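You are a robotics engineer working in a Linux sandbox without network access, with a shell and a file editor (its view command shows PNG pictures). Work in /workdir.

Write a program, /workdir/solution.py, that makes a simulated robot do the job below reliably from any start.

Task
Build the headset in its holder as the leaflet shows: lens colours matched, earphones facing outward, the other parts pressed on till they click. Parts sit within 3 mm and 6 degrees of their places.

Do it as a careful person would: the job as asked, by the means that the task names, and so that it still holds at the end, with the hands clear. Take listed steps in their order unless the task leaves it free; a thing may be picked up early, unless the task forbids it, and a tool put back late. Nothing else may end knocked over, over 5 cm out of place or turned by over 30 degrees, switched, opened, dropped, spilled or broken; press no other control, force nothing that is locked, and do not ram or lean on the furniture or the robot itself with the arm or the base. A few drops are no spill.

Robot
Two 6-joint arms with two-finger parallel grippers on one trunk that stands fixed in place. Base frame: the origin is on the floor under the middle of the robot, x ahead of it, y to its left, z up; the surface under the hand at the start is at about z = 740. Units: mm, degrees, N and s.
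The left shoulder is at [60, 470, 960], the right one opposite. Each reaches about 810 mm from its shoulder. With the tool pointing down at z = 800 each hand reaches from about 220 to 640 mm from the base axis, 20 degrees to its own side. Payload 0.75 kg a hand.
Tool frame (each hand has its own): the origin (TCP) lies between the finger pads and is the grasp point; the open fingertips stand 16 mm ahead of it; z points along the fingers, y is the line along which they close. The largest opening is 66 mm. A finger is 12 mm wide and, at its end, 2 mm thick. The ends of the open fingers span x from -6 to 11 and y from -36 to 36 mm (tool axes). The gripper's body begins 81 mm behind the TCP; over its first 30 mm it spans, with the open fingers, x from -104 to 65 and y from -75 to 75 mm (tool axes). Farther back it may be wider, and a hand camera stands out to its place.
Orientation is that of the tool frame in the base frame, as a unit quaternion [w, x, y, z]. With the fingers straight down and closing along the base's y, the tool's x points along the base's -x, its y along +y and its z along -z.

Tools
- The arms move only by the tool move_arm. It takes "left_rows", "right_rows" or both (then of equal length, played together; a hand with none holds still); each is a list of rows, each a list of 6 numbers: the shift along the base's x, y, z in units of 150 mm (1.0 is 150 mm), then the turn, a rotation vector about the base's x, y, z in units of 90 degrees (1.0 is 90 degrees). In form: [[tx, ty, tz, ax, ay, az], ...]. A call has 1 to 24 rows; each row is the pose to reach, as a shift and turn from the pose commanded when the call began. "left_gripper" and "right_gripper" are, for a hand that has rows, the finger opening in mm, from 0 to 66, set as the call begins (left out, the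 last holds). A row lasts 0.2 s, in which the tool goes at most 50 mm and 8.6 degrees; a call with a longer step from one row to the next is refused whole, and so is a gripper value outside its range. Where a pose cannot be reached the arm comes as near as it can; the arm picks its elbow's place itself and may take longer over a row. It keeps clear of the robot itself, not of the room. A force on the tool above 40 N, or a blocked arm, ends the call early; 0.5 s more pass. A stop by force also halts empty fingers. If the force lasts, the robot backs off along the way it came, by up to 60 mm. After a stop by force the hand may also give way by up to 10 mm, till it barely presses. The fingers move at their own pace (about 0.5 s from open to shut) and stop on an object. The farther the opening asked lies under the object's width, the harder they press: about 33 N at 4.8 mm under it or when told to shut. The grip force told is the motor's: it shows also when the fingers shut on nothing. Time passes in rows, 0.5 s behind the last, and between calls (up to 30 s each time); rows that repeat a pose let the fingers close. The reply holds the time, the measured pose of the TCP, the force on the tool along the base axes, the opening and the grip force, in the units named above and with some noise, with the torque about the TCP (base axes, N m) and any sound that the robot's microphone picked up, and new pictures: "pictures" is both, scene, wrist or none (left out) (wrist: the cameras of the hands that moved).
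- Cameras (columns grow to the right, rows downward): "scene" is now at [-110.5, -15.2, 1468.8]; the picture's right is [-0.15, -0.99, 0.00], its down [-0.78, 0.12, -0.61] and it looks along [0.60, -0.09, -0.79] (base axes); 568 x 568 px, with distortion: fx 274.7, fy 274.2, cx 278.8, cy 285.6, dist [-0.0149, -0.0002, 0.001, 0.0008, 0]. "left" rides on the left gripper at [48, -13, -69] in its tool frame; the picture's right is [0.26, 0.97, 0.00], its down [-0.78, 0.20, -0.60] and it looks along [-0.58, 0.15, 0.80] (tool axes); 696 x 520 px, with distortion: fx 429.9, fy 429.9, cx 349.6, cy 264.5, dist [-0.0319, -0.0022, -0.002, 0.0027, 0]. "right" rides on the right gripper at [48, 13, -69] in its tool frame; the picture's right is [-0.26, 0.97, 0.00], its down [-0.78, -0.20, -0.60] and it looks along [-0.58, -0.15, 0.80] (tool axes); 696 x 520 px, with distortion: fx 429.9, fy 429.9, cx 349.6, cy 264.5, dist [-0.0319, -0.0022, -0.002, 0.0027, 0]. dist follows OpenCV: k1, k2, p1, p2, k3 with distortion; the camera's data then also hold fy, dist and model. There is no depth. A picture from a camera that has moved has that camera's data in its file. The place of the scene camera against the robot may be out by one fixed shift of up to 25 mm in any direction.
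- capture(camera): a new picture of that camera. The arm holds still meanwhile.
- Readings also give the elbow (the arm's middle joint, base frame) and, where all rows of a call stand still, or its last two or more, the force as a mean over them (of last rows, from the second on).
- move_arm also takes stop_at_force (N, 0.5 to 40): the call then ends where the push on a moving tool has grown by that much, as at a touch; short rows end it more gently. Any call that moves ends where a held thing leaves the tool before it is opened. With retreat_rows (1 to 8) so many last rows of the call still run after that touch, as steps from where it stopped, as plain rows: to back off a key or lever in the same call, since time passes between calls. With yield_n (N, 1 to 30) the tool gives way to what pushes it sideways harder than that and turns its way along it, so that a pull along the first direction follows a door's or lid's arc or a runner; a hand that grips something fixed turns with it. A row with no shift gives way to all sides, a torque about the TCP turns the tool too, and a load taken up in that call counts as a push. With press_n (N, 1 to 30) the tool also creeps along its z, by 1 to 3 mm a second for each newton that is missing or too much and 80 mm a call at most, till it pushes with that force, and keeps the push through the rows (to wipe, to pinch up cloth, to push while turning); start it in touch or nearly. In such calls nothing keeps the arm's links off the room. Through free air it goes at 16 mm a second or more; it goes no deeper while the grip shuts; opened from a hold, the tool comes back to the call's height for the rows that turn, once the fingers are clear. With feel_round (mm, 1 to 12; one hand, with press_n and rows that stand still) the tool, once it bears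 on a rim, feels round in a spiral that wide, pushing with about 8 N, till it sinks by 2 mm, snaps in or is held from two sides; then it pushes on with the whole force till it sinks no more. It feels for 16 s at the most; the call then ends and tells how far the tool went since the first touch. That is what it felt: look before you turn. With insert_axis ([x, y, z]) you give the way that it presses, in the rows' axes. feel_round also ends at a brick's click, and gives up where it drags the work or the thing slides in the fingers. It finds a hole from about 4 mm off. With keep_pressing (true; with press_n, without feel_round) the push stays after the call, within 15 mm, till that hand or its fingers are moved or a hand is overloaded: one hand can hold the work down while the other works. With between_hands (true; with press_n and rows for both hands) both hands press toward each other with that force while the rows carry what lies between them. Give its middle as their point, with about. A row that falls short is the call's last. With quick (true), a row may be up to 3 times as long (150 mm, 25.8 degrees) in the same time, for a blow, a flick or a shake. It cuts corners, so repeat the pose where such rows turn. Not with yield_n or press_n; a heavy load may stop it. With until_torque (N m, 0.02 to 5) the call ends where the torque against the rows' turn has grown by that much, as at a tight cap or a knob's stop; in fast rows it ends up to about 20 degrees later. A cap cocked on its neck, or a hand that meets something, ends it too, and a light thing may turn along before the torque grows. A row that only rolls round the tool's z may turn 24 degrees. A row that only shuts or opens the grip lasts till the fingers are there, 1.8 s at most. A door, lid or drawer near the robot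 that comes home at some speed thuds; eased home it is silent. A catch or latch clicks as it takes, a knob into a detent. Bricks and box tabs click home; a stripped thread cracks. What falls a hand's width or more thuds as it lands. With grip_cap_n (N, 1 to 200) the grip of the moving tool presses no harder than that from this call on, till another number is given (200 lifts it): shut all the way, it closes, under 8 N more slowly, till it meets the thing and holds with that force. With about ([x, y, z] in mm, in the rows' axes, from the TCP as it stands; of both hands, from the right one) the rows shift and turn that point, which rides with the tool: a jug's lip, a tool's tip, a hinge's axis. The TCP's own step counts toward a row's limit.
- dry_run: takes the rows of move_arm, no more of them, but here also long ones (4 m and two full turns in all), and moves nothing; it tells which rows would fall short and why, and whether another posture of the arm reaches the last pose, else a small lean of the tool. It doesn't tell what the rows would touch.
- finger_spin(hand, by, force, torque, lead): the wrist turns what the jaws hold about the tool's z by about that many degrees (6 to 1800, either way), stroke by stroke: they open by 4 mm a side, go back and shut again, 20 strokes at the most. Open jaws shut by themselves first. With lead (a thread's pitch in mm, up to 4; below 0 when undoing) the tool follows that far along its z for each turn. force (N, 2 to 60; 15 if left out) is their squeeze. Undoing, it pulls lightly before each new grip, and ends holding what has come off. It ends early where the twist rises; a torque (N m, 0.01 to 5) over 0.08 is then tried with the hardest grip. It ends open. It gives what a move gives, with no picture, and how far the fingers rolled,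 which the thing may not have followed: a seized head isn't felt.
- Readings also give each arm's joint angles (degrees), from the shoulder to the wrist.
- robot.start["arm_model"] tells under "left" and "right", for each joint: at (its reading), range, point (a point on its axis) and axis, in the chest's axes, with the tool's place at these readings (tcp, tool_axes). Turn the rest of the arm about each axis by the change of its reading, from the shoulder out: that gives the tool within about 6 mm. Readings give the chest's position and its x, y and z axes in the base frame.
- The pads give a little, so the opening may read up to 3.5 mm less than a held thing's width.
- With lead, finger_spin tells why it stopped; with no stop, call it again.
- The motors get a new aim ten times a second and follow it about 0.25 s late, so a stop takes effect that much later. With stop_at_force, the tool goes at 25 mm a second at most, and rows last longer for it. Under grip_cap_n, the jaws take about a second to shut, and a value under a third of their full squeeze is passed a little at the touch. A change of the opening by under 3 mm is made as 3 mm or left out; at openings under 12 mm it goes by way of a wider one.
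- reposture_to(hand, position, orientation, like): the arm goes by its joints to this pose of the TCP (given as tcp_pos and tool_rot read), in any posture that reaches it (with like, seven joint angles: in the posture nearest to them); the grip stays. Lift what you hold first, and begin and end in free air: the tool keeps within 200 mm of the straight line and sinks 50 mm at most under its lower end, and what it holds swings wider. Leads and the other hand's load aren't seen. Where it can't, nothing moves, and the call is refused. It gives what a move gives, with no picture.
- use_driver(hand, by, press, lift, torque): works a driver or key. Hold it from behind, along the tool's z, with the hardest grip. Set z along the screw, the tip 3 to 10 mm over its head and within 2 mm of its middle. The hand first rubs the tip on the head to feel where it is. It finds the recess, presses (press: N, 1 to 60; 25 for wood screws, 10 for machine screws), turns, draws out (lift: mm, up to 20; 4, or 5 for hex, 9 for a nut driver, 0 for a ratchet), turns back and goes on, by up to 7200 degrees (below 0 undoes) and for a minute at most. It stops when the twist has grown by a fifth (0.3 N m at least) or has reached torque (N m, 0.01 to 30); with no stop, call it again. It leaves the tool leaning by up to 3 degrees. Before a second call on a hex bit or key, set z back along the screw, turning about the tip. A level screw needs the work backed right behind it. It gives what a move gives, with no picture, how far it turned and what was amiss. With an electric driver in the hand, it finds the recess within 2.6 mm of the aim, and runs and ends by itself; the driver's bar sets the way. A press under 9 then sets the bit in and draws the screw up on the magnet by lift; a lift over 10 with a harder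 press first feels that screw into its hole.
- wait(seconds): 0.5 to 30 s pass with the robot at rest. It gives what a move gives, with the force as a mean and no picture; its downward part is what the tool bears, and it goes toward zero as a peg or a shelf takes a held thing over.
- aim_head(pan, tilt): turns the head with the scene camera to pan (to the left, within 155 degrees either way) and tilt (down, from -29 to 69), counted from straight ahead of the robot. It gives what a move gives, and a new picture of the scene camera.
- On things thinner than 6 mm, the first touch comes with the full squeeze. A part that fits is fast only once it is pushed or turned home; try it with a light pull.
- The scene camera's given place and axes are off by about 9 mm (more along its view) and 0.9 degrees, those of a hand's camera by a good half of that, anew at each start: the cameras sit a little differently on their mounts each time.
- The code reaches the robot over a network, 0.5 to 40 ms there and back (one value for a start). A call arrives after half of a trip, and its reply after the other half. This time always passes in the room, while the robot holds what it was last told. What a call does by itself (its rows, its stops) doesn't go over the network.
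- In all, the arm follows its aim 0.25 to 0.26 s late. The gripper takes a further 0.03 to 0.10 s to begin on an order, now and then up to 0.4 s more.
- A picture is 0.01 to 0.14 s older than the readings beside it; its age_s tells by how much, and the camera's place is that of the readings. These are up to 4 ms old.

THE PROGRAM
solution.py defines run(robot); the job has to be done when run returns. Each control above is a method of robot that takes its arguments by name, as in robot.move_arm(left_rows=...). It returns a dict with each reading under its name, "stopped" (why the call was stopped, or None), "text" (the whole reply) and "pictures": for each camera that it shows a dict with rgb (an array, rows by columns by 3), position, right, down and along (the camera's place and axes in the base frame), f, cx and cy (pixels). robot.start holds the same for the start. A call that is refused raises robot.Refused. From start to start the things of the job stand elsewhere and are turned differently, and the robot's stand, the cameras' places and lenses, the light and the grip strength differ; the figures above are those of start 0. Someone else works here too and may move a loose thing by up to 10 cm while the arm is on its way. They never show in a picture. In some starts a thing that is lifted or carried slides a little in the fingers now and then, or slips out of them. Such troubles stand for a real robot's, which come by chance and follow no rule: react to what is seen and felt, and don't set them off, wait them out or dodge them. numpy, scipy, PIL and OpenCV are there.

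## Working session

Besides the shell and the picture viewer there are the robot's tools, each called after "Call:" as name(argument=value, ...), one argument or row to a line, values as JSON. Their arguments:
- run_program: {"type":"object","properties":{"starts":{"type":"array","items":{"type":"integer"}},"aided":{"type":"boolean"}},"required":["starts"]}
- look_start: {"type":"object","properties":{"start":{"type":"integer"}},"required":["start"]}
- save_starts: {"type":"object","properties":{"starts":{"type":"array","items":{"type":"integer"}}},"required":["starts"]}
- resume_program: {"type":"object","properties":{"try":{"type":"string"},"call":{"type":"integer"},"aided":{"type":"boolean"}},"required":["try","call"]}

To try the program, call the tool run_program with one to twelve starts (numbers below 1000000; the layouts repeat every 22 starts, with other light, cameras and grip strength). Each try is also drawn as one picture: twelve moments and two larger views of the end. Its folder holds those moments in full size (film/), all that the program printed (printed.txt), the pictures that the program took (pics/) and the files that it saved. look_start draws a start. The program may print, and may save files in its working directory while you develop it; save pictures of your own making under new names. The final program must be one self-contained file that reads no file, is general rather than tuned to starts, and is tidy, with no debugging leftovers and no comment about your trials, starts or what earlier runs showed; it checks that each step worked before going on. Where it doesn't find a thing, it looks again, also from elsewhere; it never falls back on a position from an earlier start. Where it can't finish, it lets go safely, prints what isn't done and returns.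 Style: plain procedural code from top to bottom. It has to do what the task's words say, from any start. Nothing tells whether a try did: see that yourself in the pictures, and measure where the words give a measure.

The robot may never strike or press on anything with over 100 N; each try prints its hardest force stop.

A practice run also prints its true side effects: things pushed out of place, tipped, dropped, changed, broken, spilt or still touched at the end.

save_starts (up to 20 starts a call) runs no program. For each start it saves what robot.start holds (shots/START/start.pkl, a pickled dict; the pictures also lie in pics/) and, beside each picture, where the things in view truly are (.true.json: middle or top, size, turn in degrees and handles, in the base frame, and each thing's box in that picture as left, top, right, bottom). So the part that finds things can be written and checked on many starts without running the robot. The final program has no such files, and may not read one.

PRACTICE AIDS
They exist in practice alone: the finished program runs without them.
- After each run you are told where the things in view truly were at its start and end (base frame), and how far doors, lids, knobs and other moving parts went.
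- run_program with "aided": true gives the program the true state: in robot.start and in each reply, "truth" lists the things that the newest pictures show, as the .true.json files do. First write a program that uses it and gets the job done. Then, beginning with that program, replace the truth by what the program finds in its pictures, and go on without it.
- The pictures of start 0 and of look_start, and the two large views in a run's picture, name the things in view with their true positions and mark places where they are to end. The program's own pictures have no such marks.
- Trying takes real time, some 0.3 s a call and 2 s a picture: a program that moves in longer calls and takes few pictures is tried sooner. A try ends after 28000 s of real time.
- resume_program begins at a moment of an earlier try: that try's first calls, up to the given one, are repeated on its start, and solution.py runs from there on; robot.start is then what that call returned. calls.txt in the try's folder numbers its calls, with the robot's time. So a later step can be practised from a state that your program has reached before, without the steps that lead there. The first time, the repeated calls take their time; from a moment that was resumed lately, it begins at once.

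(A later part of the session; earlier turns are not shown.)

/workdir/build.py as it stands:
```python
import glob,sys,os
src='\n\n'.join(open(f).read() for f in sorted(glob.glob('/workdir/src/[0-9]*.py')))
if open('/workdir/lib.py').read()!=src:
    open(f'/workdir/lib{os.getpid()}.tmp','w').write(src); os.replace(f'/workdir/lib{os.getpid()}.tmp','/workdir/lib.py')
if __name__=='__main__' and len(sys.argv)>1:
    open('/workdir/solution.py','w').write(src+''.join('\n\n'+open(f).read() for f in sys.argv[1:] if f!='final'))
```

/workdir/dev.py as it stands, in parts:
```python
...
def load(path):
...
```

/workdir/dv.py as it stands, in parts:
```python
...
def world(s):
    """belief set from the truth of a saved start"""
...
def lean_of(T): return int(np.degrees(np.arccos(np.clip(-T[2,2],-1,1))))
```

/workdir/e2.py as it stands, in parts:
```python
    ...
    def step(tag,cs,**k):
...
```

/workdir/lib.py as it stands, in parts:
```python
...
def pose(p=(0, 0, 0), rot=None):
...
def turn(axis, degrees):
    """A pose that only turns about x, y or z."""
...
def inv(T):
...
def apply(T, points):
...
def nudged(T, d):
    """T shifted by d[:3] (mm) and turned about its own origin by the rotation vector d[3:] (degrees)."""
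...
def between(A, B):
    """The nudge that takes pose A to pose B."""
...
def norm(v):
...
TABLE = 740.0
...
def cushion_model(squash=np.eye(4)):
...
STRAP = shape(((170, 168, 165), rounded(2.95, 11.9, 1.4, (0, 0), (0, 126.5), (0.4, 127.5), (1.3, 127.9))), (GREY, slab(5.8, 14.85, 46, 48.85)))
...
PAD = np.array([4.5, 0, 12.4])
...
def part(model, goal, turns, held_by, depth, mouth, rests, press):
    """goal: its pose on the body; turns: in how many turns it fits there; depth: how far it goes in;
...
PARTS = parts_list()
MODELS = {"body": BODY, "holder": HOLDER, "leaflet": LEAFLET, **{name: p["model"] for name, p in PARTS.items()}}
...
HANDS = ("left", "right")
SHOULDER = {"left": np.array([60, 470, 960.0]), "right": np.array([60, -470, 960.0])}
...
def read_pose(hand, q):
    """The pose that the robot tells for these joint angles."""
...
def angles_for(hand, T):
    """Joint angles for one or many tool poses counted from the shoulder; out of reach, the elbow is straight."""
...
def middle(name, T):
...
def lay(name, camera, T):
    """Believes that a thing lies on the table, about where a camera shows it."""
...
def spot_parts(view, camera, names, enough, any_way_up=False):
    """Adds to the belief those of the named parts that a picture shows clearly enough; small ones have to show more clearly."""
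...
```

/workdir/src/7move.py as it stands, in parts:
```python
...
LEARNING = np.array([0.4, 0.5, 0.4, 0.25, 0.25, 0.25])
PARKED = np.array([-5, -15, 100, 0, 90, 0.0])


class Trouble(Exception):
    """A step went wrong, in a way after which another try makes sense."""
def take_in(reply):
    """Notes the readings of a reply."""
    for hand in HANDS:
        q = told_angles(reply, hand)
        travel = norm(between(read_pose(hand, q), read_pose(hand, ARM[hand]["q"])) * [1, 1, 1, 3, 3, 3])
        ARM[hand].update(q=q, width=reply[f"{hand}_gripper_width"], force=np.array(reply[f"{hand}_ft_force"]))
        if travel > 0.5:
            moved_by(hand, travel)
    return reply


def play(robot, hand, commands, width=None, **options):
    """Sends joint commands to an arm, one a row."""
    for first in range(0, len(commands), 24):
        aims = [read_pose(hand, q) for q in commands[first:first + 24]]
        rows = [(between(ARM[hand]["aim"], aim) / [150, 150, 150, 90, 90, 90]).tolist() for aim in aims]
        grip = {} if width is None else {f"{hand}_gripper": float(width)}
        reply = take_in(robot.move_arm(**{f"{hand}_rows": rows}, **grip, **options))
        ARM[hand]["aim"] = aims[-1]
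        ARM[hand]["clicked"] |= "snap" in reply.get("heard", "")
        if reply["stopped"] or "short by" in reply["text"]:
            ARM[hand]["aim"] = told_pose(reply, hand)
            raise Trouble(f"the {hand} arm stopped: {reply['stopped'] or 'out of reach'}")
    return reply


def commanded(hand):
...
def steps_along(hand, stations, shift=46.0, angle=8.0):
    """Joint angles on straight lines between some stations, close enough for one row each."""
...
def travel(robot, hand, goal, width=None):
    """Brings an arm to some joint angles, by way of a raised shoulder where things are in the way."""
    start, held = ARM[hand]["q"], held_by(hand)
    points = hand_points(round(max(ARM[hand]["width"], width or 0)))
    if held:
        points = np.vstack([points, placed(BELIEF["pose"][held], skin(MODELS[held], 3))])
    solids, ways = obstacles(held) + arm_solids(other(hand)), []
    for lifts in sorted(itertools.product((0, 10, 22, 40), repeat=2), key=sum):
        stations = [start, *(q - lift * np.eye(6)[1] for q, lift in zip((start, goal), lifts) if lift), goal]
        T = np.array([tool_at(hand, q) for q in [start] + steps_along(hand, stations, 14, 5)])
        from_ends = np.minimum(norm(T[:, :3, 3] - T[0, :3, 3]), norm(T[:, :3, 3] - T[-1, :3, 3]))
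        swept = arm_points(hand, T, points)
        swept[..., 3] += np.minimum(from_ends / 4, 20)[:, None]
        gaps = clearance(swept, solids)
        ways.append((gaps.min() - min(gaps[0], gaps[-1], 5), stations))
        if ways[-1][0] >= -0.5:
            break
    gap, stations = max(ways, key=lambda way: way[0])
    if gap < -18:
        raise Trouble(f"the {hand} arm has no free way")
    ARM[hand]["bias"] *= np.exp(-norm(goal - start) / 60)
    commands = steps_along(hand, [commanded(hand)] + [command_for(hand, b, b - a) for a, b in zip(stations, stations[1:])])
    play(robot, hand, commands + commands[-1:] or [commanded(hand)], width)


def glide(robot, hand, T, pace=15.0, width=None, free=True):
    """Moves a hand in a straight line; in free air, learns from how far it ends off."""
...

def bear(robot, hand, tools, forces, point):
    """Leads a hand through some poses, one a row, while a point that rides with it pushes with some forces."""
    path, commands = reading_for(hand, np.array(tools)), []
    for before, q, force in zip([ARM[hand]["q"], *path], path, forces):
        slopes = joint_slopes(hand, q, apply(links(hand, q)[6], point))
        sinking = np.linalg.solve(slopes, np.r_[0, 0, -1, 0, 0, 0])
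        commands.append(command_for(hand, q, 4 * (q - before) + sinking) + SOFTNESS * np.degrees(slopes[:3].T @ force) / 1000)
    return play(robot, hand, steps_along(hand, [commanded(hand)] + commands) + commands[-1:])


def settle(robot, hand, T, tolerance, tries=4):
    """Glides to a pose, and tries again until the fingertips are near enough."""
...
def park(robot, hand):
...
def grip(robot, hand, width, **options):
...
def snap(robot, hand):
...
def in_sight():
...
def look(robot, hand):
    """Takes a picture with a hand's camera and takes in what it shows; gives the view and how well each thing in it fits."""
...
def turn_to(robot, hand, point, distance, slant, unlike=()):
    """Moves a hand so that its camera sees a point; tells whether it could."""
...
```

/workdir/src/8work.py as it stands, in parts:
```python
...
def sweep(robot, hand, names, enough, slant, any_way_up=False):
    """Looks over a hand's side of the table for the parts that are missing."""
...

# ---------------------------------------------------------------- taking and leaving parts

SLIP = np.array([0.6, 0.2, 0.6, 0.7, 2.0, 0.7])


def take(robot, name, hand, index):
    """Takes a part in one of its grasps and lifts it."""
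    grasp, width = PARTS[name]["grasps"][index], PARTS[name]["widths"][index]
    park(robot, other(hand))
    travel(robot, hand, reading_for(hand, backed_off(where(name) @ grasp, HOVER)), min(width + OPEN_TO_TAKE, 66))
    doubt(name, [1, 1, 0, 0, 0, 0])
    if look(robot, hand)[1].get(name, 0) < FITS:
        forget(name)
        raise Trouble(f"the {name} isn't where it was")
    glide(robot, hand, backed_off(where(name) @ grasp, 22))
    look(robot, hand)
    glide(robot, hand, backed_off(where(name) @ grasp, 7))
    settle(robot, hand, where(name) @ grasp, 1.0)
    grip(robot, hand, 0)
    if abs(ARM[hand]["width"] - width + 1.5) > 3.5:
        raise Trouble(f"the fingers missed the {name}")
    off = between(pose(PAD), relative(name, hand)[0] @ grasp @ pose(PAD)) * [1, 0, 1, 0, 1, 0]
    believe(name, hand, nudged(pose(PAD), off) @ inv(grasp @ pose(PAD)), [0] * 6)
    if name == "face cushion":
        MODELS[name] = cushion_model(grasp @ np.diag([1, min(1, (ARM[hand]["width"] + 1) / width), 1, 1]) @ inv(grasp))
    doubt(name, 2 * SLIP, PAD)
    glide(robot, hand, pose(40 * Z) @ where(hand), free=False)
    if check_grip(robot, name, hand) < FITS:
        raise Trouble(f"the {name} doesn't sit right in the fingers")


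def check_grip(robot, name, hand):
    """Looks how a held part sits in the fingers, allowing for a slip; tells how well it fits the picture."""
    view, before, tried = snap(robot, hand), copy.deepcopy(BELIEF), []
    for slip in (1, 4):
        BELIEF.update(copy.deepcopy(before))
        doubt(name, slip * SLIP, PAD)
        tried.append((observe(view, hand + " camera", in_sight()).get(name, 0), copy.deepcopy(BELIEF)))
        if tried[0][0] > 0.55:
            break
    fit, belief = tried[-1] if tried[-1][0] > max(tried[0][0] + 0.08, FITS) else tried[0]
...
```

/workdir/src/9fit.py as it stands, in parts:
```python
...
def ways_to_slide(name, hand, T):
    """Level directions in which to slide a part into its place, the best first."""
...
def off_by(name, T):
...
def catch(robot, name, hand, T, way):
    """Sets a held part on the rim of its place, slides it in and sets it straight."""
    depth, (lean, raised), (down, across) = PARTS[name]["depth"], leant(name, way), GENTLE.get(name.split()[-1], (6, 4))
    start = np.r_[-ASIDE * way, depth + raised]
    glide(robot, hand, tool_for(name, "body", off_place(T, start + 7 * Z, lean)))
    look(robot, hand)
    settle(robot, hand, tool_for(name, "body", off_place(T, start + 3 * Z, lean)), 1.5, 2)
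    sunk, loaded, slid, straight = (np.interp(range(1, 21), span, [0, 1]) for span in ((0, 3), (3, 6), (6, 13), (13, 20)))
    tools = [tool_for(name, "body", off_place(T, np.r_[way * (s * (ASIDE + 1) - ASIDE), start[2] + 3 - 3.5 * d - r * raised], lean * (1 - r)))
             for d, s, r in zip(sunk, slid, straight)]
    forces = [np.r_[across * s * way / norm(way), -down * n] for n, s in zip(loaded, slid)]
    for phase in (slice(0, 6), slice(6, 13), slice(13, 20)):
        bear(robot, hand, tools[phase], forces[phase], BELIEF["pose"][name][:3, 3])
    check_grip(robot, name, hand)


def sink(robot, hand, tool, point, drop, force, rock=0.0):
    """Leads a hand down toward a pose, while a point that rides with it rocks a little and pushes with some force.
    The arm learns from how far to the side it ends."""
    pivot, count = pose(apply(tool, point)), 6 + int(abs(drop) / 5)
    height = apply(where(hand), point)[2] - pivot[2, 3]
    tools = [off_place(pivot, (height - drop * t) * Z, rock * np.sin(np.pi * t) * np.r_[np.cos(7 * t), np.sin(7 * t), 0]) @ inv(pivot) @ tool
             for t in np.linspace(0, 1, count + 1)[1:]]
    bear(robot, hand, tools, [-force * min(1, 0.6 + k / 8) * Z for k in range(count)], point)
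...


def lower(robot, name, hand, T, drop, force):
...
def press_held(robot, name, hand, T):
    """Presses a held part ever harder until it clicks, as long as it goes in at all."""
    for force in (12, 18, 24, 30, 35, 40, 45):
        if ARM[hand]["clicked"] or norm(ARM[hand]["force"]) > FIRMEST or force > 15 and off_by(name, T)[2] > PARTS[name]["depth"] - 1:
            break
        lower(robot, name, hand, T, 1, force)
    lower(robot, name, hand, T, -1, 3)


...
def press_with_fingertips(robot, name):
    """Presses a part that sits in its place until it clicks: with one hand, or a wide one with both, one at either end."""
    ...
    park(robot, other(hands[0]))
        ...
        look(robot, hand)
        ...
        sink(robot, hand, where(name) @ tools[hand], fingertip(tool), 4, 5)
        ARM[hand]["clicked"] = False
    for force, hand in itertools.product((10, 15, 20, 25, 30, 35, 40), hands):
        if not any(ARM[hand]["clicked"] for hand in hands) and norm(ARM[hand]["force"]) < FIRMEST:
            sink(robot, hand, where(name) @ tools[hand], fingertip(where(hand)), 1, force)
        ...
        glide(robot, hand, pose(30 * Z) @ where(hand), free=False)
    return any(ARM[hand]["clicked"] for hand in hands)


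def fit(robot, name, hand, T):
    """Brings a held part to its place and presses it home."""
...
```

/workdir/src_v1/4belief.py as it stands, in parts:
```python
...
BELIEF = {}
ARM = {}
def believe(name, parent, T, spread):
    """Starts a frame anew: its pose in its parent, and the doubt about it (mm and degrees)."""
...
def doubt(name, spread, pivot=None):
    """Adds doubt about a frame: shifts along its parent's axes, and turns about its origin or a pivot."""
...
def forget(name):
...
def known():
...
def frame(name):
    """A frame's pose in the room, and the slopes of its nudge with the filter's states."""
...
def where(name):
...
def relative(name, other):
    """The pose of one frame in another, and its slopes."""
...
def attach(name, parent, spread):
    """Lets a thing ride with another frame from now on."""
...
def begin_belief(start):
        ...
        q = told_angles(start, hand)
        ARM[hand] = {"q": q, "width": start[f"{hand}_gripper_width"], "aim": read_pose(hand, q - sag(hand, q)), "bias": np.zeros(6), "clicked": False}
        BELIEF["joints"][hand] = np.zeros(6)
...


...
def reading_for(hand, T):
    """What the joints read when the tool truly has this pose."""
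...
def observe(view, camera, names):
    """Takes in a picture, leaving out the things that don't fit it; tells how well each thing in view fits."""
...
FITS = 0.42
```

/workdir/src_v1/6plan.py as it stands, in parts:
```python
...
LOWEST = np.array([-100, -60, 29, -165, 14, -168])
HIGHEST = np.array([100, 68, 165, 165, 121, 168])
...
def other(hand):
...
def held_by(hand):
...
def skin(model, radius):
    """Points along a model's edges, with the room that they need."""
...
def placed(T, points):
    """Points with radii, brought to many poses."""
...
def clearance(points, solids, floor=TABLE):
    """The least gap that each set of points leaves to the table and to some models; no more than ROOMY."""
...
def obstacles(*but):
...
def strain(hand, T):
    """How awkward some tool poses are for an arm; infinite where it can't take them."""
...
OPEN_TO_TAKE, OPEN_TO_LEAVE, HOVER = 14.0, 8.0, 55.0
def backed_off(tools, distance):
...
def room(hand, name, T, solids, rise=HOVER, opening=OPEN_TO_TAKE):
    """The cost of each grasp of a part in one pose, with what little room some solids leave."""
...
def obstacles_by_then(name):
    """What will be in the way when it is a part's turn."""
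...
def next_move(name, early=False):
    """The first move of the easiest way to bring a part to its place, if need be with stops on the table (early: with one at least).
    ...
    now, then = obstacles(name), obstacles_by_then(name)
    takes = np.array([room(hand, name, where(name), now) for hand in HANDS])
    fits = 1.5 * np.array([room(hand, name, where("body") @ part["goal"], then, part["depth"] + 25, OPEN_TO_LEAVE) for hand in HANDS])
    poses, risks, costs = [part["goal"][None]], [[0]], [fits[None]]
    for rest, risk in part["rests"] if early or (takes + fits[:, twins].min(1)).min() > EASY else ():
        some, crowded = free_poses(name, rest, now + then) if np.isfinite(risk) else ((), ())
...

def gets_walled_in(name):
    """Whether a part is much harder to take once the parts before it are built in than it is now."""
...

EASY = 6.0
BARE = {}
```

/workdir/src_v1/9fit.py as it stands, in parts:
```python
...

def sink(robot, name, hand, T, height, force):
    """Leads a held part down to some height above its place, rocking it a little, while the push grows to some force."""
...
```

```bash
cd /workdir && python3 - <<'E'
import json
for s in range(22):
    T={}
    for c in ['scene','left','right']:
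        for t in json.load(open(f'shots/{s}/pics/000_{c}.true.json'))['things']: T[t['name']]=t
    b=T['headset body']['centre']
    print(s,b[:2],[(k,[round(v['centre'][i]-b[i]) for i in (0,1)],v['yaw']) for k,v in T.items() if 'leaf' in k])
E
python3 mont.py v/a.png 3 1 0 shots/1/pics/000_scene.png shots/3/pics/000_scene.png shots/15/pics/000_scene.png shots/18/pics/000_scene.png shots/19/pics/000_scene.png shots/4/pics/000_scene.png
```

```text
0 [447.0, -115.0] [('leaflet', [310, 67], -97.0)]
1 [547.0, 85.0] []
2 [497.0, -115.0] [('leaflet', [268, -134], -74.0)]
3 [497.0, -65.0] []
4 [597.0, 35.0] []
5 [497.0, 35.0] []
6 [547.0, 35.0] []
7 [497.0, 35.0] []
8 [497.0, 35.0] []
9 [497.0, 35.0] []
10 [497.0, -115.0] []
11 [547.0, -115.0] []
12 [547.0, 35.0] []
13 [497.0, -65.0] []
14 [547.0, -15.0] []
15 [547.0, -15.0] []
16 [497.0, 35.0] []
17 [497.0, -65.0] []
18 [497.0, 85.0] []
19 [497.0, -15.0] []
20 [547.0, -15.0] []
21 [497.0, -65.0] []
```

View /workdir/v/a.png

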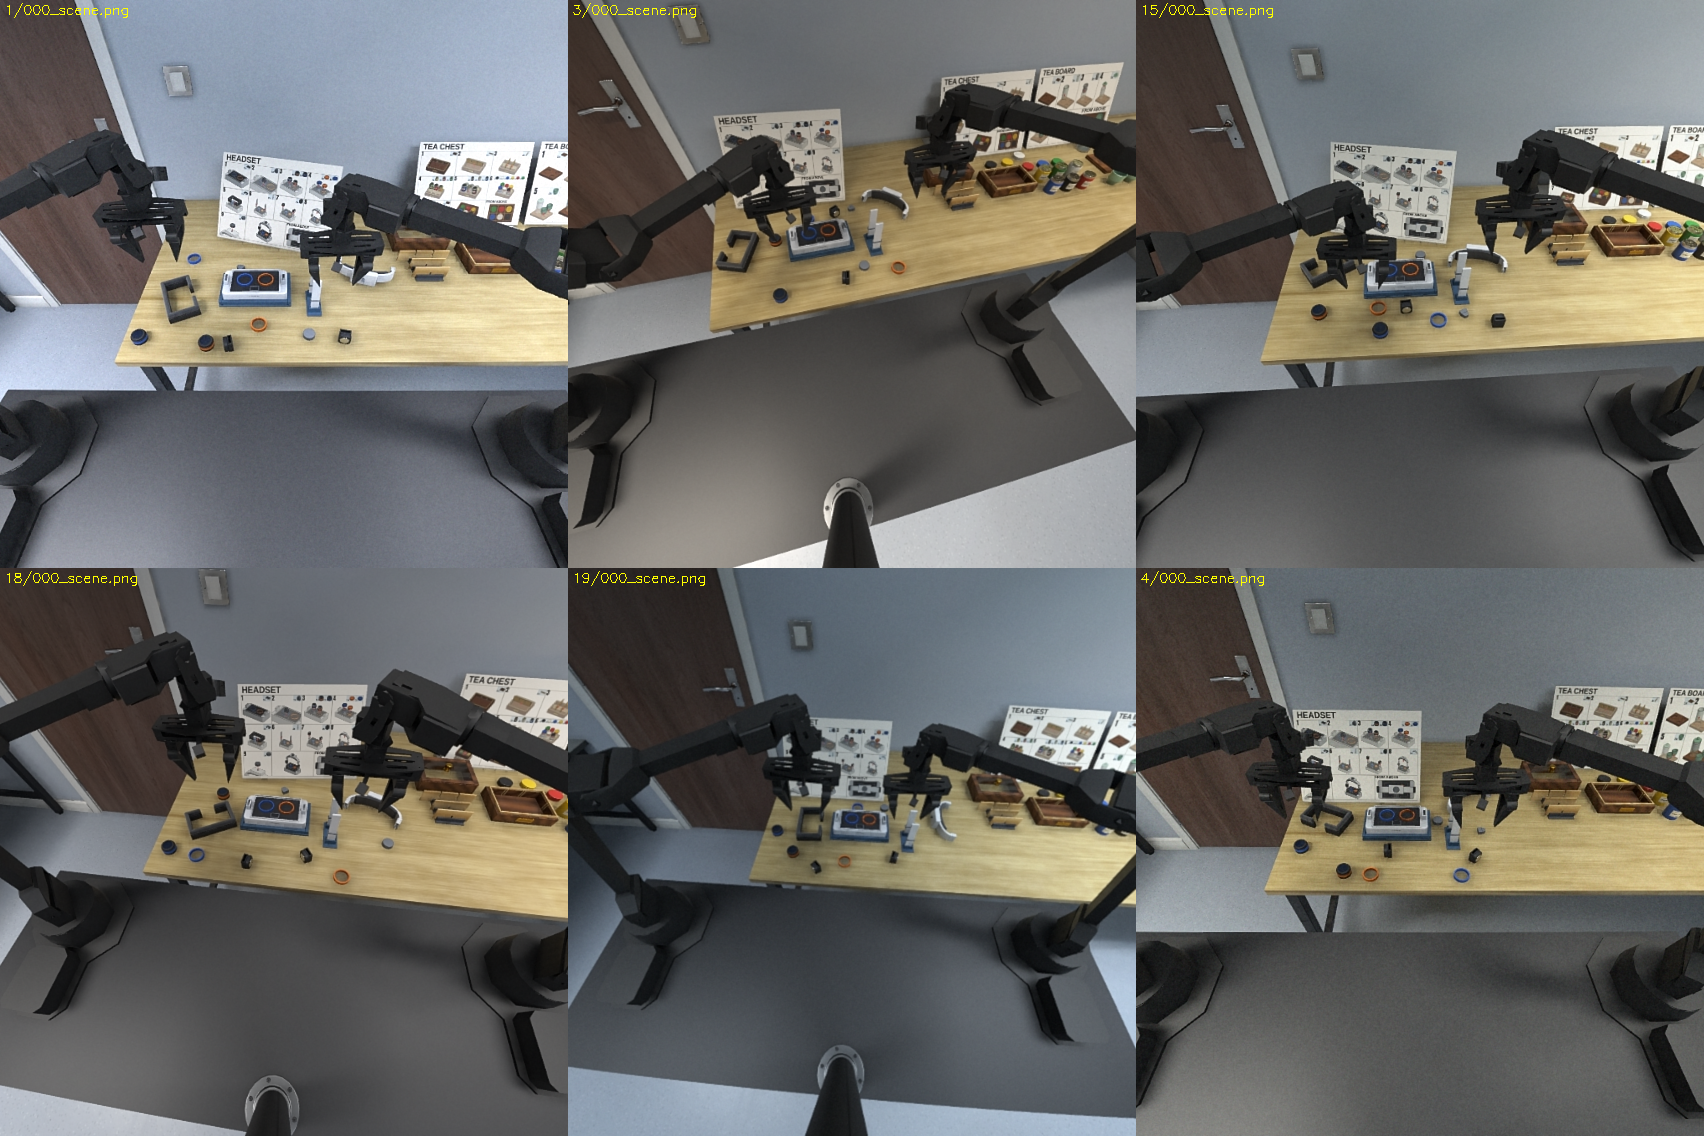

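```bash
cd /workdir && export OMP_NUM_THREADS=1 && python3 - <<'E'
from dv import *
L=pickle.load(open('runs/014_start2/log.pkl','rb')); calls=[e for e in L if e[0]=='call']
for e,nx in zip(calls,calls[1:]+calls[-1:]):
    if e[1] in (370,371,372) and 'right_tcp_pos' in e[4]:
        print(e[1],e[4]['right_joint angles'],[l for l in e[4]['text'].split('\n') if not l.startswith(('left_','right_','chest','head pan','clock'))])
        if e[1]==372:
            A=e[5]['right']
            for row in e[3]['right_rows']: print(angles_for('right',pose(-SHOULDER['right'])@nudged(A,np.array(row)*[150,150,150,90,90,90])).round(1))
print([ (j['range']) for j in calls[0][4]['arm_model']['right']['joints']] if 'joints' in calls[0][4]['arm_model']['right'] else calls[0][4]['arm_model']['right'])
E
```

```text
371 [38.7, 33.9, 0.0, 29.7, 2.9, 102.0, -124.3] ["right joints allow a turn about the tool's z of: [300.0, -50.0]", 'stops so far: 1, the hardest at 40 N']
372 [39.2, 41.5, 0.0, 13.8, 2.1, 111.3, -142.7] ['right hand out of reach, approached as far as the arm can: row 3 (row 3: the arm is stretched; short by 4.0 mm and 4.0 degrees)', "right joints allow a turn about the tool's z of: [310.0, -30.0]", 'stops so far: 1, the hardest at 40 N']
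[  38.3   32.1   31.     3.   100.6 -132.6]
[  38.5   33.9   26.7    2.7  103.2 -139.9]
[  38.7   35.8   22.4    2.4  105.9 -147.2]
[  38.8   37.6   18.1    2.1  108.5 -154.5]
[  38.7   40.9   18.2    2.2  108.4 -154.4]
[  38.6   44.2   18.3    2.3  108.4 -154.2]
[  38.5   47.5   18.4    2.3  108.4 -154.1]
[  38.5   47.5   18.4    2.3  108.4 -154.1]
{'at': [21.56, 2.48, 0.0, 85.46, 0.15, 93.27, 21.32], 'range': [[-175.0, 175.0], [-104.0, 70.0], [0.0, 0.0], [2.0, 178.0], [-175.0, 175.0], [-105.0, 126.0], [-175.0, 175.0]], 'point': [[60.0, -470.0, -48.0], [60.0, -470.0, 0.0], [60.0, -470.0, 0.0], [127.4, -443.4, 297.1], [313.3, -369.9, 304.4], [406.2, -333.2, 308.0], [404.1, -333.7, 203.2]], 'axis': [[0.0, 0.0, 1.0], [-0.3675, 0.93, 0.0], [0.0, 0.0, 0.0], [-0.3675, 0.93, 0.0], [0.9294, 0.3673, 0.036], [-0.3676, 0.93, 0.0026], [-0.0205, -0.0053, -0.9998]], 'slides': [False, False, False, False, False, False, False], 'tcp': [402.2, -334.2, 108.3], 'tool_axes': [[-0.9998, -0.0036, 0.0197], [-0.0037, 1.0, -0.0053], [-0.0197, -0.0053, -0.9998]]}
```

```bash
cd /workdir && export OMP_NUM_THREADS=1 && python3 - <<'E'
import os
s=open('src/8work.py').read()
survey=s[:s.index("# ---------------------------------------------------------------- taking and leaving parts")].rstrip()+'''


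def find_again(robot, name):
    """Looks for a part where it is believed to be, round there from several sides, and then all over the table."""
    last = middle(name, where(name)) if name in known() else apply(where("body"), [120, 0, 10])
    if name in known() and BELIEF["parent"][name] in HANDS:
        last[2] = TABLE
        forget(name)
    for hand in sorted(HANDS, key=lambda hand: norm(last - SHOULDER[hand])):
        used = []
        park(robot, other(hand))
        for slant in (15, 45, 30):
            if not turn_to(robot, hand, last, 270, slant, used):
                continue
            used.append(where(hand + " camera")[:3, 2])
            if name in known():
                doubt(name, [1.5] * 3 + [2] * 3 if BELIEF["parent"][name] else [4, 4, 0, 0, 0, 0 if PARTS[name]["round"] else 6])
            view, fits = look(robot, hand)
            if fits.get(name, 0) > 0.5:
                return
            if name in fits and fits[name] < FITS and BELIEF["parent"][name] is None:
                forget(name)
            if name not in known():
                spot_parts(view, hand + " camera", [name], 0.48, True)
                if name in known():
                    return
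        if name in known():
            attach(name, None, [0] * 6)
    forget(name)
    for slant, hand in itertools.product((15, 45), HANDS):
        if name not in known():
            park(robot, other(hand))
            sweep(robot, hand, [name], 0.45, slant, True)
    if name not in known():
        raise Trouble(f"the {name} isn't to be seen")
'''
open('src/80survey.py','w').write(survey); os.remove('src/8work.py')
open('src/81take.py','w').write('''# ---------------------------------------------------------------- taking and leaving parts

SLIP = np.array([0.6, 0.2, 0.6, 0.7, 2.0, 0.7])
TAKEN_FROM = {}


def check_grip(robot, name, hand):
    """Looks how a held part sits in the fingers, allowing for a slip; tells how well it fits the picture."""
    if ARM[hand]["width"] < 2:
        raise Trouble(f"the {name} has slipped out of the fingers")
    if name == "face cushion":
        squash = np.diag([1, min(1, (ARM[hand]["width"] + 1) / 12), 1, 1])
        MODELS[name] = cushion_model(inv(BELIEF["pose"][name]) @ squash @ BELIEF["pose"][name])
    view, before, tried = snap(robot, hand), copy.deepcopy(BELIEF), []
    for slip in (1, 4):
        BELIEF.update(copy.deepcopy(before))
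        doubt(name, slip * SLIP, PAD)
        tried.append((observe(view, hand + " camera", in_sight()).get(name, 0), copy.deepcopy(BELIEF)))
        if tried[0][0] > 0.55:
            break
    fit, belief = tried[-1] if tried[-1][0] > max(tried[0][0] + 0.08, FITS) else tried[0]
    BELIEF.update(belief)
    return fit


def take(robot, name, hand, index):
    """Takes a part in one of its grasps and lifts it."""
    grasp, width = PARTS[name]["grasps"][index], PARTS[name]["widths"][index]
    TRIED.append((name, hand, index))
    park(robot, other(hand))
    travel(robot, hand, reading_for(hand, backed_off(where(name) @ grasp, HOVER)), min(width + OPEN_TO_TAKE, 66))
    doubt(name, [1, 1, 0, 0, 0, 0])
    if look(robot, hand)[1].get(name, 0) < 0.35:
        raise Trouble(f"the {name} isn't where it was")
    glide(robot, hand, backed_off(where(name) @ grasp, 22))
    look(robot, hand)
    glide(robot, hand, backed_off(where(name) @ grasp, 7))
    settle(robot, hand, where(name) @ grasp, 1.0)
    grip(robot, hand, 0)
    if abs(ARM[hand]["width"] - width + 1.5) > 3.5:
        raise Trouble(f"the fingers missed the {name}")
    TAKEN_FROM[name] = BELIEF["parent"][name], BELIEF["pose"][name]
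    off = between(pose(PAD), relative(name, hand)[0] @ grasp @ pose(PAD)) * [1, 0, 1, 0, 1, 0]
    believe(name, hand, nudged(pose(PAD), off) @ inv(grasp @ pose(PAD)), [0] * 6)
    doubt(name, 1.5 * SLIP, PAD)
    glide(robot, hand, pose(40 * Z) @ where(hand), free=False)
    if check_grip(robot, name, hand) < 0.35:
        raise Trouble(f"the {name} doesn't sit right in the fingers")


def tool_for(name, parent, T, height=0.0):
    """The pose of the hand that holds a part, for the part to be some way above a pose in some frame."""
    return where(parent) @ pose(height * Z) @ T @ inv(BELIEF["pose"][name])


def let_go(robot, name, hand, parent):
    """Opens the fingers and draws the hand back."""
    grip(robot, hand, min(ARM[hand]["width"] + OPEN_TO_LEAVE + 2, 66))
    attach(name, parent, [0.7, 0.7, 0.7, 1.5, 1.5, 1.5])
    MODELS[name] = PARTS[name]["model"]
    glide(robot, hand, backed_off(where(hand), HOVER), free=False)


def set_down(robot, name, hand, T):
    """Sets a held part on the table."""
    travel(robot, hand, reading_for(hand, tool_for(name, None, T, 35)))
    check_grip(robot, name, hand)
    settle(robot, hand, tool_for(name, None, T, 5), 1.5, 2)
    glide(robot, hand, tool_for(name, None, T, -1), 3, free=False)
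    let_go(robot, name, hand, None)
    lay(name, hand + " camera", pose([*where(name)[:2, 3] - T[:2, 3], 0]) @ T)
    if look(robot, hand)[1].get(name, 0) < FITS:
        find_again(robot, name)
''')
s=open('src/9fit.py').read(); os.remove('src/9fit.py')
s=s[:s.index("def fit(robot")]+'''def insert(robot, name, hand, T):
    """Brings a held part into a place on the body or in the stand, with a light push."""
    depth = PARTS[name]["depth"]
    travel(robot, hand, reading_for(hand, tool_for(name, "body", T, depth + 25)))
    check_grip(robot, name, hand)
    for way in ways_to_slide(name, hand, T)[[0, 1, 0, 2]]:
        if not np.isfinite(strain(hand, tool_for(name, "body", T, depth))):
            break
        catch(robot, name, hand, T, way)
        lower(robot, name, hand, T, max(off_by(name, T)[2] - depth + 2, 2), 7)
        if depth > 10 and off_by(name, T)[2] < depth - 2:
            lower(robot, name, hand, T, off_by(name, T)[2] - 3, 4)
        if T[2, 3] > 40 and len(PARTS[name]["press"]) == 1:
            press_held(robot, name, hand, T)
        else:
            lower(robot, name, hand, T, 2, 6)
        check_grip(robot, name, hand)
        if name in CLICKED or off_by(name, T)[2] < 3.5:
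            return
        glide(robot, hand, tool_for(name, "body", T, depth + 10), free=False)
        check_grip(robot, name, hand)
    raise Trouble(f"the {name} doesn't go in")


def fit(robot, name, hand, T):
    """Leaves a held part in its place."""
    insert(robot, name, hand, T)
    let_go(robot, name, hand, "body")
    believe(name, "body", T, [0.4, 0.4, 0.7, 0.7, 0.7, 0.7])
    if look(robot, hand)[1].get(name, 0) < FITS and name not in CLICKED:
        find_again(robot, name)


def put_back(robot, name, hand):
    """Leaves a held part where it was taken from."""
    parent, T = TAKEN_FROM[name]
    if parent == "holder":
        slot = pose([min((-80, -20), key=lambda x: abs(x - T[0, 3])), -178, 4])
        insert(robot, name, hand, slot)
        let_go(robot, name, hand, "holder")
        believe(name, "holder", slot, [0.3, 0.3, 0.2, 1, 3, 1.5])
    else:
        set_down(robot, name, hand, where(parent) @ T)
'''
s=s.replace('''        if ARM[hand]["clicked"] or norm(ARM[hand]["force"])''','''        if name in CLICKED or norm(ARM[hand]["force"])''')
s=s.replace('''        ARM[hand]["clicked"] = False
    for force, hand in''','''    for force, hand in''').replace('''if not any(ARM[hand]["clicked"] for hand in hands) and norm''','''if name not in CLICKED and norm''').replace('''    return any(ARM[hand]["clicked"] for hand in hands)\n''','')
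s=s.replace('''        lower(robot, name, hand, T, 1, force)
''','''        lower(robot, name, hand, T, 1, force)
''')
s=s.replace('''def sink(robot, hand, tool, point, drop, force, rock=0.0):
    """Leads a hand down toward a pose, while a point that rides with it rocks a little and pushes with some force.
    The arm learns from how far to the side it ends."""''','''def sink(robot, name, hand, tool, point, drop, force, rock=0.0):
    """Leads a hand down toward a pose, while a point that rides with it rocks a little and pushes on a part with some force.
    The arm learns from how far to the side it ends."""''')
s=s.replace("sink(robot, hand,","sink(robot, name, hand,").replace("bear(robot, hand,","bear(robot, name, hand,")
open('src/90fit.py','w').write(s)

p='src/7move.py'; s=open(p).read()
s=s.replace('''        ARM[hand]["clicked"] |= "snap" in reply.get("heard", "")
''','')
s=s.replace('''        aims = [read_pose(hand, q) for q in commands[first:first + 24]]''','''        aims = [read_pose(hand, np.clip(q, LOWEST - 3, HIGHEST + 1.5)) for q in commands[first:first + 24]]''')
s=s.replace('''def bear(robot, hand, tools, forces, point):
    """Leads a hand through some poses, one a row, while a point that rides with it pushes with some forces."""''','''def bear(robot, name, hand, tools, forces, point):
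    """Leads a hand through some poses, one a row, while a point that rides with it pushes on a part with some forces; listens for its click."""''')
s=s.replace('''    return play(robot, hand, steps_along(hand, [commanded(hand)] + commands) + commands[-1:])
''','''    HEARD.clear()
    try:
        play(robot, hand, steps_along(hand, [commanded(hand)] + commands) + commands[-1:])
    finally:
        if any("snap" in sound for sound in HEARD):
            CLICKED.add(name)
''')
s=s.replace('''    """Notes the readings of a reply."""
''','''    """Notes the readings of a reply."""
    HEARD.append(reply.get("heard") or "")
''')
s=s.replace('''PARKED = np.array([-5, -15, 100, 0, 90, 0.0])
''','''PARKED = np.array([-5, -15, 100, 0, 90, 0.0])
HEARD, CLICKED = [], set()
''')
s=s.replace('skin(MODELS[held], 3)','skin(PARTS[held]["model"], 3)')
open(p,'w').write(s)
p='src/4belief.py'; s=open(p).read()
s=s.replace('''"bias": np.zeros(6), "clicked": False}''','''"bias": np.zeros(6)}''')
open(p,'w').write(s)
p='src/6plan.py'; s=open(p).read()
s=s.replace('''    takes = np.array([room(hand, name, where(name), now) for hand in HANDS])
''','''    takes = np.array([room(hand, name, where(name), now) for hand in HANDS])
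    for hand, index in (entry[1:] for entry in TRIED if entry[0] == name):
        takes[HANDS.index(hand)] += 1.5 * (np.abs(part["grasps"] - part["grasps"][index]).max((1, 2)) < 2)
''')
s=s.replace('''EASY = 6.0
BARE = {}
''','''EASY = 6.0
BARE, TRIED = {}, []
''')
open(p,'w').write(s)
open('src/91rake.py','w').write('''# ---------------------------------------------------------------- parts that no hand can get at


def hardship(name, T, solids):
    return min(room(hand, name, T, solids).min() for hand in HANDS)


def best_stroke(name):
    """The easiest way to push a part over the table with a strap arm until a hand can take it.
    Gives its cost, the strap arm, the hand, the grasp's index, the strap arm's first pose and the push."""
    T, later, best = where(name), obstacles_by_then(name), (np.inf,)
    straps = [strap for strap in known() if "strap arm" in strap and BELIEF["parent"][strap] == "holder"]
    takes = {(strap, hand): 2 * room(hand, strap, where(strap), obstacles(strap)) for strap in straps for hand in HANDS}
    points, centre = placed(T, skin(MODELS[name], 0)), middle(name, T) * [1, 1, 0]
    for heading in (turn("z", angle) for angle in range(0, 360, 10)):
        way = heading[:3, 0]
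        behind = centre + way * (((points[:, :3] - centre) @ way).min() - 11) + (TABLE + 4) * Z
        for length in range(25, 150, 12):
            if clearance((points + np.r_[length * way, 0])[None], obstacles(name), 0) < 1 or not on_table(centre + length * way):
                break
            there = hardship(name, pose(length * way) @ T, later) + length / 60
            for (strap, hand), tilt, twin in itertools.product(takes, (0, -15, 15), (0, 180)) if there < min(best[0], 8) else ():
                start, push = pose(behind) @ heading @ turn("y", tilt) @ turn("z", twin), (length + 8) * way
                ends, solids = np.array([start, pose(push) @ start]), obstacles(strap)
                if clearance(placed(ends, skin(STRAP, 0)), obstacles(strap, name), 0).min() > 4:
                    cost = there + takes[strap, hand] + sum(room(hand, strap, end, solids, 30, 0) for end in ends) + abs(tilt) / 30
                    best = min(best, (cost.min(), strap, hand, cost.argmin(), start, push), key=lambda entry: entry[0])
    return best


def on_table(place):
    return (BARE["planes"] @ [*place[:2], 1]).max() < 40


def rake(robot, name):
    """Pushes a part to where a hand can take it, with a strap arm for a stick."""
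    cost, *stroke = best_stroke(name)
    if not np.isfinite(cost):
        raise Trouble(f"no hand can get at the {name}")
    strap, hand, index, start, push = stroke
    take(robot, strap, hand, index)
    travel(robot, hand, reading_for(hand, tool_for(strap, None, start, 35)))
    check_grip(robot, strap, hand)
    settle(robot, hand, tool_for(strap, None, start, 8), 2, 2)
    settle(robot, hand, tool_for(strap, None, start), 1.5, 2)
    for share in np.linspace(0, 1, 2 + int(norm(push) / 30))[1:]:
        glide(robot, hand, tool_for(strap, None, pose(share * push) @ start), 5)
    believe(name, None, pose(push * (1 - 8 / norm(push))) @ where(name), [5, 5, 0.2, 0.3, 0.3, 10])
    glide(robot, hand, tool_for(strap, None, pose(push * (1 - 6 / norm(push))) @ start, 40), free=False)
    put_back(robot, strap, hand)
    find_again(robot, name)


def make_room(robot, name):
    """Makes a part easier to take: sets aside a loose part that is in the way, or else rakes it out."""
    loose = [near for near in PARTS if near != name and BELIEF["parent"].get(near, "") is None]
    for near in sorted(loose, key=lambda near: norm(where(near)[:3, 3] - where(name)[:3, 3]))[:3]:
        if hardship(name, where(name), obstacles(name, near)) < 5 and set_aside(robot, near):
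            return
    rake(robot, name)


def set_aside(robot, name):
    """Moves a part to a free place from which it is easily built in; tells whether it could."""
    cost, hand, index, _, T = next_move(name, True)
    if np.isfinite(cost):
        take(robot, name, hand, index)
        set_down(robot, name, hand, T)
    return np.isfinite(cost)
''')
open('src/92run.py','w').write('''# ---------------------------------------------------------------- the job


def free_hands(robot):
    """Brings both hands into free air with nothing in them."""
    for hand in HANDS:
        name = held_by(hand)
        if name in CLICKED:
            let_go(robot, name, hand, "body")
        elif name and ARM[hand]["width"] > 2:
            glide(robot, hand, pose((PARTS[name]["depth"] + 15) * Z) @ where(hand), free=False)
            put_back(robot, name, hand)
        elif norm(ARM[hand]["q"] - PARKED) > 5:
            grip(robot, hand, min(ARM[hand]["width"] + 12, 66))
            glide(robot, hand, backed_off(where(hand), 45), free=False)
            if name:
                MODELS[name] = PARTS[name]["model"]
                find_again(robot, name)


def keep_within_reach(robot, name):
    """Moves a part at the outset, if it would be too hard to get at when its turn comes."""
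    later = hardship(name, where(name), obstacles_by_then(name))
    if later > hardship(name, where(name), obstacles(name)) + 3:
        set_aside(robot, name)
    elif not np.isfinite(later):
        make_room(robot, name)


def build_in(robot, name):
    """Brings a part from wherever it lies to its place, and presses it home."""
    for _ in range(6):
        if BELIEF["parent"][name] == "body":
            break
        cost, hand, index, parent, T = next_move(name)
        if not np.isfinite(cost):
            make_room(robot, name)
            continue
        take(robot, name, hand, index)
        (fit if parent else set_down)(robot, name, hand, T)
        TRIED.clear()
    if BELIEF["parent"][name] != "body":
        raise Trouble(f"the {name} hasn't come to its place")
    if len(PARTS[name]["press"]) and name not in CLICKED:
        press_with_fingertips(robot, name)
        if name not in CLICKED:
            raise Trouble(f"the {name} doesn't click")


def persist(robot, step, name, tries):
    """Does a step with a part, and after a trouble finds the part anew and tries again; gives the last trouble if it fails."""
    trouble = None
    for _ in range(tries):
        try:
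            if trouble:
                free_hands(robot)
            if name not in known() or trouble and name not in CLICKED:
                find_again(robot, name)
            step(robot, name)
            return None
        except (Trouble, robot.Refused) as error:
            trouble = error
    return trouble


def run(robot):
    begin_belief(robot.start)
    left_to_do = list(PARTS)
    try:
        survey(robot)
        for name in PARTS:
            persist(robot, keep_within_reach, name, 3)
        for name in PARTS:
            trouble = persist(robot, build_in, name, 6)
            if trouble:
                raise trouble
            left_to_do.remove(name)
    except (Trouble, robot.Refused) as trouble:
        print(f"Not done: {', '.join(left_to_do)} ({trouble}).")
    try:
        if left_to_do:
            free_hands(robot)
        for hand in HANDS:
            park(robot, hand)
    except (Trouble, robot.Refused) as trouble:
        print(f"The hands aren't clear: {trouble}.")
''')
p='src/6plan.py'; s=open(p).read()
s=s[:s.index("def gets_walled_in")]+s[s.index("EASY = 6.0"):]
open(p,'w').write(s)
E
cat > t_rake.py <<'E'
from dv import *
import sys
for s,n in ((1,'nose guard'),(3,'blue lens ring'),(15,'strap dial'),(18,'nose guard'),(19,'blue lens ring')):
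    world(s); t=time.time(); b=best_stroke(n)
    print(s,n,round(time.time()-t),round(float(b[0]),1),b[1:4],*((b[4][:3,3]-where('body')[:3,3],b[4][:3,2],b[5],lean_of(b[4]@PARTS[b[1]]['grasps'][b[3]]),PARTS[b[1]]['widths'][b[3]],apply(PARTS[b[1]]['grasps'][b[3]],PAD),reading_for(b[2],b[4]@PARTS[b[1]]['grasps'][b[3]]).round()) if len(b)>1 else ()))
E
python3 t_rake.py
```

```text
1 nose guard 44 6.5 ('left strap arm', 'left', np.int64(90)) [102.    32.34   4.  ] [0. 0. 1.] [ 0. 69.  0.] 44 6.0 [ 0.  0. 70.] [  39.   57.   56.  -45.   39. -112.]
3 blue lens ring 14 6.1 ('left strap arm', 'right', np.int64(17)) [106.37  55.96   4.  ] [0. 0. 1.] [ 27.7  -76.12   0.  ] 37 6.0 [ 0.  0. 70.] [  45.   64.   37.  -21.   46. -145.]
15 strap dial 16 5.9 ('right strap arm', 'right', np.int64(17)) [107.16 -43.54   4.  ] [ 0.04 -0.25  0.97] [ 11.98 -67.95   0.  ] 39 6.0 [ 0.  0. 70.] [  35.   60.   47.   -7.   34. -146.]
18 nose guard 29 5.4 ('left strap arm', 'left', np.int64(89)) [118.83 -38.19   4.  ] [0. 0. 1.] [15.39 42.29  0.  ] 37 6.0 [ 0.  0. 70.] [  41.   58.   49.  -20.   39. -147.]
19 blue lens ring 5 inf ()
```

```bash
cd /workdir && export OMP_NUM_THREADS=1 && cat > t_rake2.py <<'E'
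from dv import *
world(19); name='blue lens ring'; B=where('body')[:3,3]
print({n[:12]:(centre(n)-B)[:2].round().tolist() for n in known()})
T,later=where(name),obstacles_by_then(name)
points,c=placed(T,skin(MODELS[name],0)),middle(name,T)*[1,1,0]
for a in range(0,360,10):
    way=turn('z',a)[:3,0]; out=[]
    for length in range(25,190,12):
        if clearance((points+np.r_[length*way,0])[None],obstacles(name),0)<1: out.append('X'); break
        if not on_table(c+length*way): out.append('T'); break
        out.append(round(float(hardship(name,pose(length*way)@T,later)),1))
    if len(out)>1: print(a,out)
E
python3 t_rake2.py
```

```text
{'body': [0.0, 0.0], 'holder': [-19.0, -45.0], 'leaflet': [279.0, 0.0], 'nose guard': [30.0, -204.0], 'blue lens ba': [-42.0, 312.0], 'orange lens ': [-159.0, 47.0], 'blue lens ri': [110.0, 13.0], 'face cushion': [-1.0, 190.0], 'left strap a': [-80.0, -178.0], 'right strap ': [-20.0, -178.0], 'left earphon': [-138.0, -124.0], 'right earpho': [-199.0, 141.0], 'head band': [59.0, -318.0], 'strap dial': [116.0, -98.0]}
0 [inf, inf, 'T']
10 [inf, inf, 'T']
20 [inf, inf, 'T']
30 [inf, inf, 'T']
40 [inf, inf, 'T']
50 [inf, inf, 'T']
60 [inf, inf, 'T']
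70 [inf, inf, inf, 'T']
80 [inf, inf, inf, inf, 'T']
90 [inf, inf, inf, inf, inf, inf, 'T']
100 [inf, inf, inf, inf, inf, inf, inf, inf, 'X']
110 [inf, inf, inf, inf, 'X']
120 [inf, inf, 'X']
130 [inf, 'X']
140 [inf, 'X']
150 [inf, 'X']
210 [inf, 'X']
220 [inf, 'X']
230 [inf, 'X']
240 [inf, inf, 'X']
250 [inf, inf, inf, inf, 'X']
260 [inf, inf, inf, inf, inf, 'X']
270 [inf, inf, inf, inf, 'X']
280 [inf, inf, inf, inf, 'X']
290 [inf, inf, inf, inf, inf, 'X']
300 [inf, inf, inf, inf, inf, inf, 'T']
310 [inf, inf, inf, inf, 'T']
320 [inf, inf, inf, 'T']
330 [inf, inf, 'T']
340 [inf, inf, 'T']
350 [inf, inf, 'T']
```

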